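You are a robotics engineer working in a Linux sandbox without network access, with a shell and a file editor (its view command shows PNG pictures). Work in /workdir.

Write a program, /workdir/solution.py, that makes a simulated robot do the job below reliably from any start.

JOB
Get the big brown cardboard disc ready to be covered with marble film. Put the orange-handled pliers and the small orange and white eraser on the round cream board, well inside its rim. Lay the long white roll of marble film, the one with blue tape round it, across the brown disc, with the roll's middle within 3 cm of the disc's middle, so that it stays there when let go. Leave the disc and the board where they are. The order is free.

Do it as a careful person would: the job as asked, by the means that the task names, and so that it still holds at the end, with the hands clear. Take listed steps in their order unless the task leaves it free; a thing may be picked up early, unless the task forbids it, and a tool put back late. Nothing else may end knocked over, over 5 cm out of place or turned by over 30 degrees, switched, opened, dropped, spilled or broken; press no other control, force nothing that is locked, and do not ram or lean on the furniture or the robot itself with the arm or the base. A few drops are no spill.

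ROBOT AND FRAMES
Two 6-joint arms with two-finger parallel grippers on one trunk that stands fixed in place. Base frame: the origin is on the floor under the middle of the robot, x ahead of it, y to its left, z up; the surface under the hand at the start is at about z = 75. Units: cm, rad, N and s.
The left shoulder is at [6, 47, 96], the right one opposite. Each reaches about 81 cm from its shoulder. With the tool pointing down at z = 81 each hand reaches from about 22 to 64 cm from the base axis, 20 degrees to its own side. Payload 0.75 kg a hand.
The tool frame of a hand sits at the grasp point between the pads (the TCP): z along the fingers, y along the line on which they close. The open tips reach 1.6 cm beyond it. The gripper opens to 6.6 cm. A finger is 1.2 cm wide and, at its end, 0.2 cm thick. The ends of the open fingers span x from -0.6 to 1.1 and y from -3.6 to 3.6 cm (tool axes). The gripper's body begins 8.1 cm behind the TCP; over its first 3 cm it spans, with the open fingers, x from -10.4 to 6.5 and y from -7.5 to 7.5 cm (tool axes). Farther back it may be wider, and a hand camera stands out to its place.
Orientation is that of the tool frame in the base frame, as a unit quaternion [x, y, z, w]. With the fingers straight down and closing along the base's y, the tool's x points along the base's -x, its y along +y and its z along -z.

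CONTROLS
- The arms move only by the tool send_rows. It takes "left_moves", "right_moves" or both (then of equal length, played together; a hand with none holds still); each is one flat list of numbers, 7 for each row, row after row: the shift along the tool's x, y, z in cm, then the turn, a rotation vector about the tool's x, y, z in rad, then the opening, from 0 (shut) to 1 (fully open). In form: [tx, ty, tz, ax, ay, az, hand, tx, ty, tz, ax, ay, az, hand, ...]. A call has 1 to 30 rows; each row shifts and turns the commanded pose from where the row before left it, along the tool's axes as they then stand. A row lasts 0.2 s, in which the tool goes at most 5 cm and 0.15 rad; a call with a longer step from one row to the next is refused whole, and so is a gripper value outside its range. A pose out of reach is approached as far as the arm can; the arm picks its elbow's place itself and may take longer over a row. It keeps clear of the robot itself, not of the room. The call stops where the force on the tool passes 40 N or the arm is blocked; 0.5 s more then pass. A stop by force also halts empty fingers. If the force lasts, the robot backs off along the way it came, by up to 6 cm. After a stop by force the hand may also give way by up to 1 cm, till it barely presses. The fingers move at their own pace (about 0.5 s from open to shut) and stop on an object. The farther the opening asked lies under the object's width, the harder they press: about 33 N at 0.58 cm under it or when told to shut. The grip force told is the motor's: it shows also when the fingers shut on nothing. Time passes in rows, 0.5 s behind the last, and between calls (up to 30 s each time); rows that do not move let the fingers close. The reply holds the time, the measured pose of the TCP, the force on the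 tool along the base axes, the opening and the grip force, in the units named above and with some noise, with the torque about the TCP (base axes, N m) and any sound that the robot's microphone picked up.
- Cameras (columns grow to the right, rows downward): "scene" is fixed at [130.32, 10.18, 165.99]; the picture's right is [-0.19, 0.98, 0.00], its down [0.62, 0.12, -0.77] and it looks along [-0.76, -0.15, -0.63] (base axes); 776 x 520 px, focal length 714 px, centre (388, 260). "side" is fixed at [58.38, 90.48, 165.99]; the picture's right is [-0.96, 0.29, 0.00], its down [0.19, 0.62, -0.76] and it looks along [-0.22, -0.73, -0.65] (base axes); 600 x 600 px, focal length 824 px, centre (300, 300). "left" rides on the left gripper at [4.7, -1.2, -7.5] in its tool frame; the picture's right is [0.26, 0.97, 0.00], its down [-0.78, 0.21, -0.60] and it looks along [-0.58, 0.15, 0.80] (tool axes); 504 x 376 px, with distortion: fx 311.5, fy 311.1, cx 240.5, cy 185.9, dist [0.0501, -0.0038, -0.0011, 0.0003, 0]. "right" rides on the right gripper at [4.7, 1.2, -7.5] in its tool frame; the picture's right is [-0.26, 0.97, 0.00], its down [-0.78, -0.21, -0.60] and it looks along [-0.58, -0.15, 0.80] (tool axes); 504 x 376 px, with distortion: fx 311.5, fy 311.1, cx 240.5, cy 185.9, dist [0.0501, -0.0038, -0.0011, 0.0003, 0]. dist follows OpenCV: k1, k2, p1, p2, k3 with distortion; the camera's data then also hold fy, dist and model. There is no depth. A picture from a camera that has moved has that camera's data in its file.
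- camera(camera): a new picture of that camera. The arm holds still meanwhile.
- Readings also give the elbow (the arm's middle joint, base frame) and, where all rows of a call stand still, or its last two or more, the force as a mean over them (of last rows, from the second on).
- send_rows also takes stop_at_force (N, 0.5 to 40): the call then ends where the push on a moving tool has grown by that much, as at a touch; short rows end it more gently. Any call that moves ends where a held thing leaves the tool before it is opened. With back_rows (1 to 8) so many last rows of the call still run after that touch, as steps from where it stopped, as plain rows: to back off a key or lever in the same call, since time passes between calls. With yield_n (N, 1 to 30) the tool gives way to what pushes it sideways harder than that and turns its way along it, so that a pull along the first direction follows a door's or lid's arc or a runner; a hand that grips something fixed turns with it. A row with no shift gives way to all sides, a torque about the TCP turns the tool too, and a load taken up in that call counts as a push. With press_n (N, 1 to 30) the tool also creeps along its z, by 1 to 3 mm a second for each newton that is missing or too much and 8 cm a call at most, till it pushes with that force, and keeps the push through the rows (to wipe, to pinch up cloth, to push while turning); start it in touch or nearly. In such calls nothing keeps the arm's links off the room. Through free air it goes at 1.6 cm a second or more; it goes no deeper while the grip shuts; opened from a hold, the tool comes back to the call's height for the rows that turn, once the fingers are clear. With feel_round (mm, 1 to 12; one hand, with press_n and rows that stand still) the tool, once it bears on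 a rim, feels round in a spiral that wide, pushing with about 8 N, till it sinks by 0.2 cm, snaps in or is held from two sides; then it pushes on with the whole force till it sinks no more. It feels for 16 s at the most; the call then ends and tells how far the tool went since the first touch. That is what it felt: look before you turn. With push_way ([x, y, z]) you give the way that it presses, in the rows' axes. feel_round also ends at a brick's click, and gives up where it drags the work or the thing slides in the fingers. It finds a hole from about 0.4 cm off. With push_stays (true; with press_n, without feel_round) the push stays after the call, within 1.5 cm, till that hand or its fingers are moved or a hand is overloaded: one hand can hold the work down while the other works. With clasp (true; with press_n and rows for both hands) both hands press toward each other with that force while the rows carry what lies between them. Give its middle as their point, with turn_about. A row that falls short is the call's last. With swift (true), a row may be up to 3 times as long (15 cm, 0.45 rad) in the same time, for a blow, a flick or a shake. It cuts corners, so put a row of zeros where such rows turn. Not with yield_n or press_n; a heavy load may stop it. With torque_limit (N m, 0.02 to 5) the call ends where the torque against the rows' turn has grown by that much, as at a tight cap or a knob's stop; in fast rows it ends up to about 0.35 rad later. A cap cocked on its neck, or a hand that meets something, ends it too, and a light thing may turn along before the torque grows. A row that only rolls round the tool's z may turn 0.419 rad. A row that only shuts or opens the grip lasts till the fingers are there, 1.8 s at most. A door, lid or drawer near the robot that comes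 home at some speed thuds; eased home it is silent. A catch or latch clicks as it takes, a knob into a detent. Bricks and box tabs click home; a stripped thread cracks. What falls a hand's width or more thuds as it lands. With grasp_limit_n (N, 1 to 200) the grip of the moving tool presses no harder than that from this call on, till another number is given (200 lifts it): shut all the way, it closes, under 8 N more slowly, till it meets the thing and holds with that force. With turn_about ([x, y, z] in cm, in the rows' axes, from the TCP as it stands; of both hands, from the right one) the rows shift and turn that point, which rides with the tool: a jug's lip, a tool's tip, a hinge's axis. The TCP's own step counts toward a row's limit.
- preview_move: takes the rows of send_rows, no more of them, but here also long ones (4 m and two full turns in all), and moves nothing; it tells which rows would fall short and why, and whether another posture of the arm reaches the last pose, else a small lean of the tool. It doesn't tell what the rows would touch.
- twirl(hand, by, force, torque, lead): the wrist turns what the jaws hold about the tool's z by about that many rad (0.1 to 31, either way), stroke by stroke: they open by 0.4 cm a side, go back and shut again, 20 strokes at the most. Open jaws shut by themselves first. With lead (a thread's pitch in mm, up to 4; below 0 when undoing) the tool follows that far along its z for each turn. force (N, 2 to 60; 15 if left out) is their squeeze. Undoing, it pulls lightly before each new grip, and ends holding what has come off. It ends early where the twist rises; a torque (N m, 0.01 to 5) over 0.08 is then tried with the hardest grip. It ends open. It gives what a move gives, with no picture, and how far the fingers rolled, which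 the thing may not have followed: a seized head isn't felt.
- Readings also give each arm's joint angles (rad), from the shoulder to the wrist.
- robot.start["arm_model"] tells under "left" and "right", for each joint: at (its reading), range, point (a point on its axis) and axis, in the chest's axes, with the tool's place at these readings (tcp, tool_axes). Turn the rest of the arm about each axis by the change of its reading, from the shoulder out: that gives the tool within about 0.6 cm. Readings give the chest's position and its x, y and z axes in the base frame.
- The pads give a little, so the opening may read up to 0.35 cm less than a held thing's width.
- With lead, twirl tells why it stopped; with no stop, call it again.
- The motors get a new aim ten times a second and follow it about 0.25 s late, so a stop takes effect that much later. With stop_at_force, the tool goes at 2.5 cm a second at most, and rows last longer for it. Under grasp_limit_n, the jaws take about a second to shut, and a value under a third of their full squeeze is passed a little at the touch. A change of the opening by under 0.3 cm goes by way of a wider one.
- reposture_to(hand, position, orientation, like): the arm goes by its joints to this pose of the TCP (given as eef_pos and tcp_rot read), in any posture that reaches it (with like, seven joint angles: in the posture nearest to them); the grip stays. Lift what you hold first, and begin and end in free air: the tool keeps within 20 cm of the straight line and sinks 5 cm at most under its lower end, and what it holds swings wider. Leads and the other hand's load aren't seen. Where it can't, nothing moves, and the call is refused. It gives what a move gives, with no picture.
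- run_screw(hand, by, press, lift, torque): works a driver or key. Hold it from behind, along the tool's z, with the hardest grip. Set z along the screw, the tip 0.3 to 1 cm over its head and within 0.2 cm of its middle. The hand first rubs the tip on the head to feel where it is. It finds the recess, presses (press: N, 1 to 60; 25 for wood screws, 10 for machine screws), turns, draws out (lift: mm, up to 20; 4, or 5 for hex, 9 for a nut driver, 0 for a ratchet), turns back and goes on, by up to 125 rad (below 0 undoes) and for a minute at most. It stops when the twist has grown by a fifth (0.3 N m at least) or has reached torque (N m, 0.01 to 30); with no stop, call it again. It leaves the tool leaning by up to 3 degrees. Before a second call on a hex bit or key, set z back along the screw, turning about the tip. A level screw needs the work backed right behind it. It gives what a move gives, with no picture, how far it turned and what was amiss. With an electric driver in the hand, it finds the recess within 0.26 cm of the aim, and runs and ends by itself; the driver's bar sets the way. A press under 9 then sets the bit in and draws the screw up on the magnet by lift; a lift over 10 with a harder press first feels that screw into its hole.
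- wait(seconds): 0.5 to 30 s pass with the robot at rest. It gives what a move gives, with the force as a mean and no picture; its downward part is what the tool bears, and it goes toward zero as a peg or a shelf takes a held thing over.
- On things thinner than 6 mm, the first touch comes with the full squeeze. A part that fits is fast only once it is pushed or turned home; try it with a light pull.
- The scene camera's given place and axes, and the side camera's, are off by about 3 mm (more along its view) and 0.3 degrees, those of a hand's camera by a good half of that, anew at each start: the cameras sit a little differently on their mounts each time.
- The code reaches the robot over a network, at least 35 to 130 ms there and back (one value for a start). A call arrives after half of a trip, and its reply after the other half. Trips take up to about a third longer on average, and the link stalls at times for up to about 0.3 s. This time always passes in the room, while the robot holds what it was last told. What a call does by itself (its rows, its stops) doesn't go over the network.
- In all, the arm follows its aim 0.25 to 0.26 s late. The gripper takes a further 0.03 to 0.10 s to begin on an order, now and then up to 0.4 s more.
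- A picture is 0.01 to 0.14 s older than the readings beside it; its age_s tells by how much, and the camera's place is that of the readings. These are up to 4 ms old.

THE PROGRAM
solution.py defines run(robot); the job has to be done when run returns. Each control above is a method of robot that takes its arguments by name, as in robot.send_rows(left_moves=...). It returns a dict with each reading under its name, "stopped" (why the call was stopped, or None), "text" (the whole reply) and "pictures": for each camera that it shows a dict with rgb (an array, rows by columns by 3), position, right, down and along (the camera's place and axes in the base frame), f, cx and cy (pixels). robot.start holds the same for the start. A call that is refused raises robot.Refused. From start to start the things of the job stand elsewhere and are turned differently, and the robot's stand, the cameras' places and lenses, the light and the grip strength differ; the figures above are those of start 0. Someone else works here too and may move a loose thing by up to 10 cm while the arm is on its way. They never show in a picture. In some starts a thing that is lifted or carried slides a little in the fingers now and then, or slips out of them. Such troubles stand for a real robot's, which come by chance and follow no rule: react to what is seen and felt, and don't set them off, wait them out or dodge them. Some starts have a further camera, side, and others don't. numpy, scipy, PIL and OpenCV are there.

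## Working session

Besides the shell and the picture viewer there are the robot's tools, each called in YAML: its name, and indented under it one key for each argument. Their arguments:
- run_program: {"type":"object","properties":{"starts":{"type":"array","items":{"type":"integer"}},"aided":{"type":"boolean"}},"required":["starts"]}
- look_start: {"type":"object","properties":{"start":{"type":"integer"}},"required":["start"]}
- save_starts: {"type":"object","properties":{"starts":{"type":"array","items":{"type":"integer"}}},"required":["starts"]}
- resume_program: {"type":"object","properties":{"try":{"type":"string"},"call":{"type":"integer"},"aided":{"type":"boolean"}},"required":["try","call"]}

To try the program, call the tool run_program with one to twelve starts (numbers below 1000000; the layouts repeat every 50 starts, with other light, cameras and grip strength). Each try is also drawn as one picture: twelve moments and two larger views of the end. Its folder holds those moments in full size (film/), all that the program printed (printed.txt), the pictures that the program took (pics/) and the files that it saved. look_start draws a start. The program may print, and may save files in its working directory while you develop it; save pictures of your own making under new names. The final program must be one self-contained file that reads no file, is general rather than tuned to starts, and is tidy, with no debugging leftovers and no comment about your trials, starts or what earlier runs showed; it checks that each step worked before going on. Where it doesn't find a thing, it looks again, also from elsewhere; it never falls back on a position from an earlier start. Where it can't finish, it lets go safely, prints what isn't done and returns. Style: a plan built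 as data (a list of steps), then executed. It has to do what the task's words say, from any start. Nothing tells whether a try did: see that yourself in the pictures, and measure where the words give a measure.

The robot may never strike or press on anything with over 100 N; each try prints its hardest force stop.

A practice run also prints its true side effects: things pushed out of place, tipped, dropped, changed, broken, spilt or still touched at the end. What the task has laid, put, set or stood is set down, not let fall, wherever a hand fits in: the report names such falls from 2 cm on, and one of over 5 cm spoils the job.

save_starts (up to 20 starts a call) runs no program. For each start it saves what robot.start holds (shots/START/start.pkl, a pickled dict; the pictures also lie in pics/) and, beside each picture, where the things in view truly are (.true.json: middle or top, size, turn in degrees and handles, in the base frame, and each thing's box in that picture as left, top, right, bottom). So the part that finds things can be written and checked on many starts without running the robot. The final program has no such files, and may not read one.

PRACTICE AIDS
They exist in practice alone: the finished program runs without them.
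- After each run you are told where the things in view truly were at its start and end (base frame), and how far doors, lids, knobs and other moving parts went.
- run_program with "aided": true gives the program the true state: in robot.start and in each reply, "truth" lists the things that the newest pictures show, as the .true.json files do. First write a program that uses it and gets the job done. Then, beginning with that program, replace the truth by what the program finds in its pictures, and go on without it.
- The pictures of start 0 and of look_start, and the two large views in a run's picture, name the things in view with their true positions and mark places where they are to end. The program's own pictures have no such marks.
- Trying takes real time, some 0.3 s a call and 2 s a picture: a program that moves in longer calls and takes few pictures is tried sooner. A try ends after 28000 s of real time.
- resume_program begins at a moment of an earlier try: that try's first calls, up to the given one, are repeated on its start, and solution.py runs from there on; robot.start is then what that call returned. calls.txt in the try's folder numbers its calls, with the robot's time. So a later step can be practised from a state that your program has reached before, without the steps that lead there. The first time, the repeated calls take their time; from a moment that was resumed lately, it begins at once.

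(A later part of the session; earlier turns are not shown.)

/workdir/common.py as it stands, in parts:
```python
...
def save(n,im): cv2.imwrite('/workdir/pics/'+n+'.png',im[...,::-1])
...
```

```bash
cd /workdir && python3 - <<'E'
from PIL import Image
import glob
ims=[]
for s in [1324,1428,1480,1532,1636,1688,1739]:
    im=Image.open(f'runs/045_start{s}/film.png').convert('RGB')
    ims.append(im.crop((0,600,640,1000)))
W=Image.new('RGB',(1280,1600))
for i,im in enumerate(ims): W.paste(im,((i%2)*640,(i//2)*400))
W.save('ends_045.png')
E
```

```text
(no output)
```

View /workdir/ends_045.png

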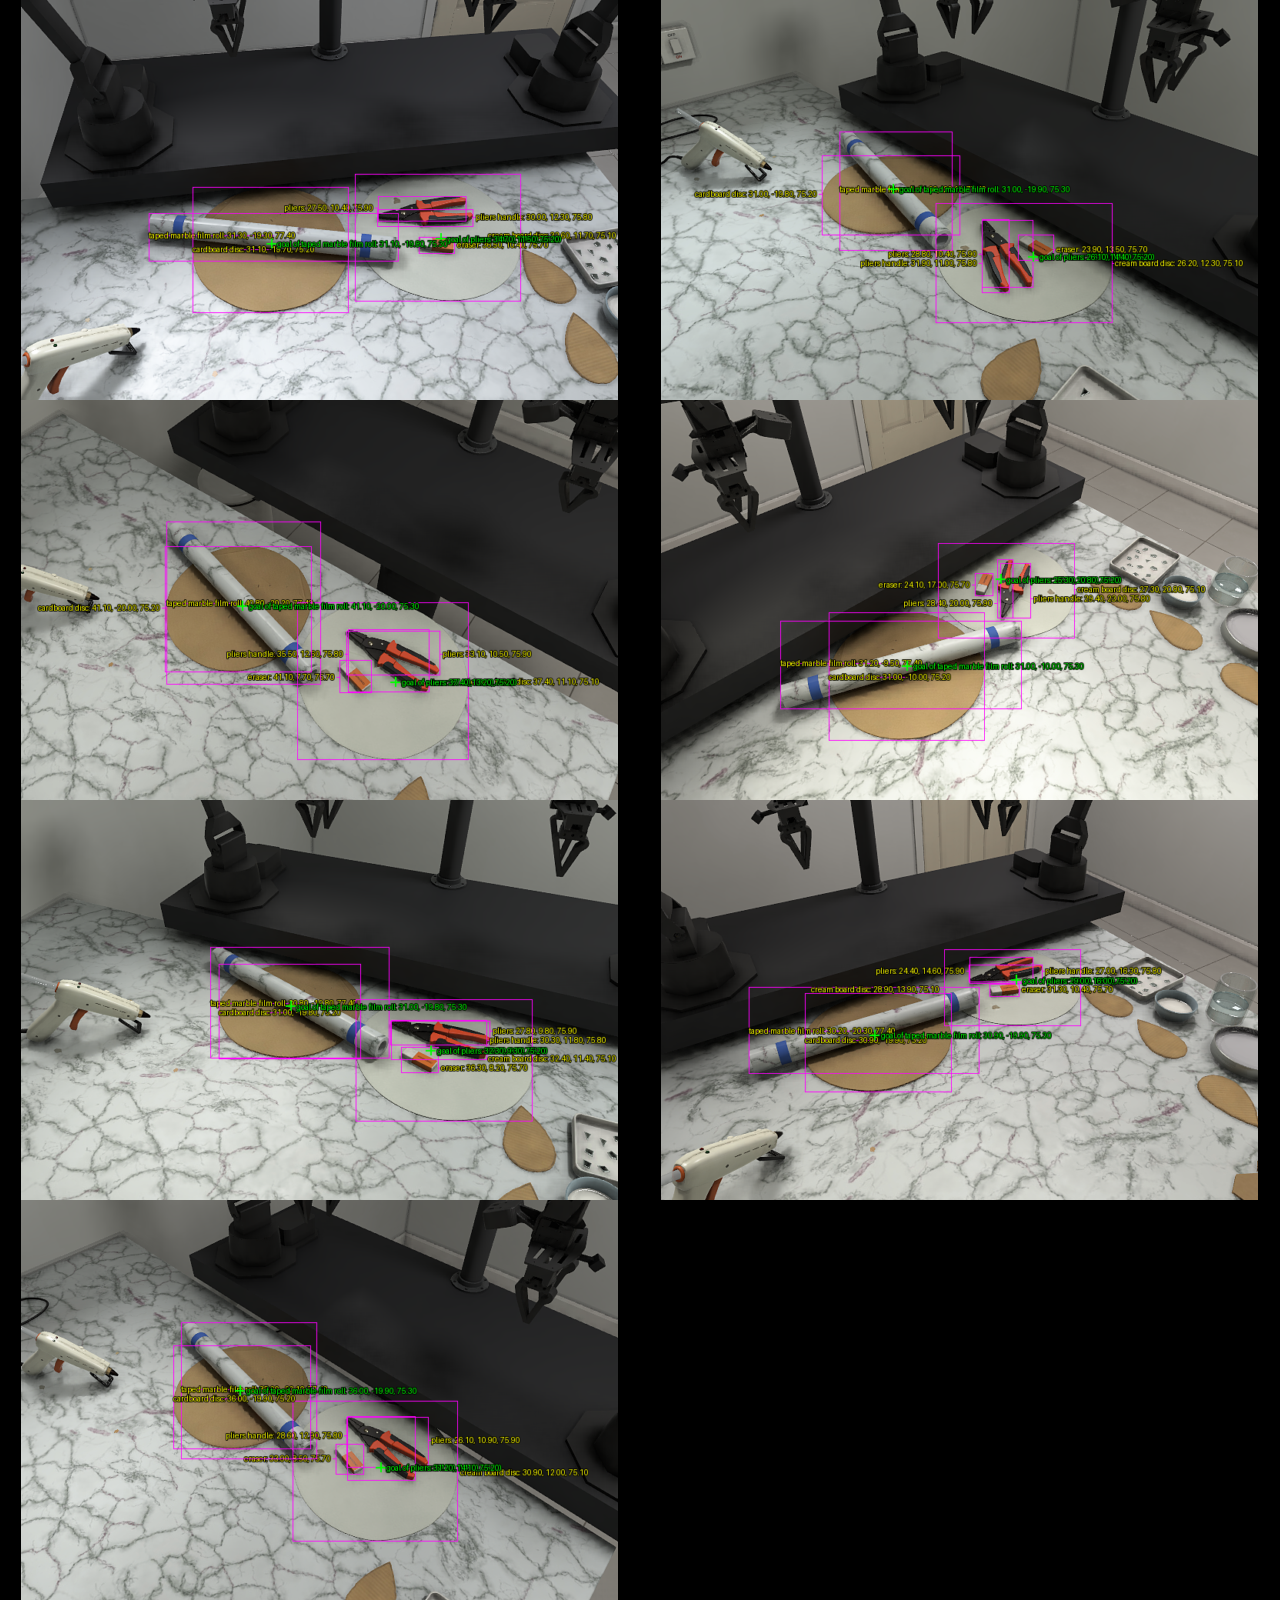

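```bash
cd /workdir && sed -n 1262,1362p solution.py && cmp solution.py runs/045_start1377/solution.py && echo "same as tried"
```

```text
    def perform(self, planner, transfer):
        grip, thing = transfer.grip, transfer.grip.step.thing
        self.trails[thing] = [spot.xy for spot in reversed(transfer.route)]
        try:
            self.approach(planner, transfer)
            self.take(planner, transfer)
            self.to_move.add(thing)             # wherever it might fall, it has yet to be set down
            self.carry(planner, grip, transfer.route, transfer.lift)
            self.set_down(planner, grip, transfer.route[-1], transfer.bank)
            self.to_move.discard(thing)
        except StepFailed:
            for other in self.grips[grip.step]:
                other.failures += other.arm is grip.arm and other.hold is grip.hold
            self.let_go(planner, transfer)
            raise

    def let_go(self, planner, transfer):
        """After a mishap, set down whatever is still between the fingers, if it can be where it was taken."""
        grip, arm = transfer.grip, transfer.grip.arm
        if not arm.squeezes():
            return
        position, turn = arm.pose()
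        yaw = bearing(turn.apply([0, 1, 0])) - np.pi / 2 - grip.flip
        spot = Spot(position[:2] - grip.hold.along * heading(yaw), yaw)
        try:
            if self.holds(grip):
                self.carry(planner, grip, [spot, transfer.route[0]], transfer.lift)
                spot = transfer.route[0]
            self.set_down(planner, grip, spot)
        except StepFailed:
            arm.set_gap(arm.gap() + 1.4, rows=10)

    def rake_out(self, planner, step):
        """Draw a thing away from the base plate with the shut fingers."""
        arm, position, turn = planner.rake(step)
        back = -turn.apply(UP)
        arm.swing_to(position + (4.0, 0, 0) + 15.0 * back, turn)
        arm.calibrate(arm.look(), self.pattern)
        arm.set_gap(0.0)
        arm.settle(position + 4.0 * back, turn, 0.8)
        arm.move(position + 0.5 * back, turn, 0.5)
        arm.touch_down(position + (1.2, 0, 0), turn, 0.6)       # right at the plate, the arm would not go lower
        arm.ease_up(0.3)
        arm.move(arm.pose()[0] + (RAKE_LENGTH, 0, 0), turn, 0.4)
        arm.move(arm.pose()[0] - (1.0, 0, 0), turn, 0.4)

    # ------------------------------------------------------------ the executor

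    def work_on(self, step, open_steps):
        planner = Planner(self.arms, self.grips, self.places, self.surroundings)
        self.to_move.discard(step.thing)
        if not planner.has_room(step):
            self.to_move |= self.neighbours(step.onto, 0)
            raise StepFailed(f"there is no room for the {step.thing.name}")
        transfer = planner.plan(step, open_steps, self.moves[step])
        if transfer:
            print(f"{step}: {transfer.grip.arm.name} hand, from {transfer.route[0]} to {transfer.route[-1]}")
            self.perform(planner, transfer)
            self.moves[step] += 1
        elif self.neighbours(step.thing, 1.8):
            self.to_move |= self.neighbours(step.thing, 1.8)
            raise StepFailed(f"there is no room for the fingers beside the {step.thing.name}")
        else:
            self.rake_out(planner, step)
            raise StepFailed(f"the {step.thing.name} lay too near the base plate for a grip")

    def open_steps(self):
        self.survey()
        return [step for step in self.plan if not self.is_done(step)]

    def execute(self):
        """Work till two fresh looks, some seconds apart, show every step done; returns the steps that are not."""
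        failures, open_steps = Counter(), self.plan
        for rounds_left in range(MAX_ROUNDS, -1, -1):
            step = None
            try:
                open_steps = self.open_steps()
                if not open_steps:
                    self.robot.wait(seconds=4.0)
                    open_steps = self.open_steps()
                if not open_steps or not rounds_left:
                    break
                step = min(filter(self.can_begin, open_steps), default=None,
                           key=lambda s: (failures[s] // 3, s.thing not in self.to_move))
                if failures[step] >= MAX_FAILURES:
                    break
                if step is None:
                    raise StepFailed("not everything was found")
                self.work_on(step, open_steps)
            except StepFailed as failure:
                failures[step] += 1
                print(f"Looking again, because {failure}.")
        return open_steps


def run(robot):
    left_over = Job(robot, PLAN).execute()
    for step in left_over:
        print(f"Not done: {step}.")
    if not left_over:
        print("All steps are done.")
same as tried
```

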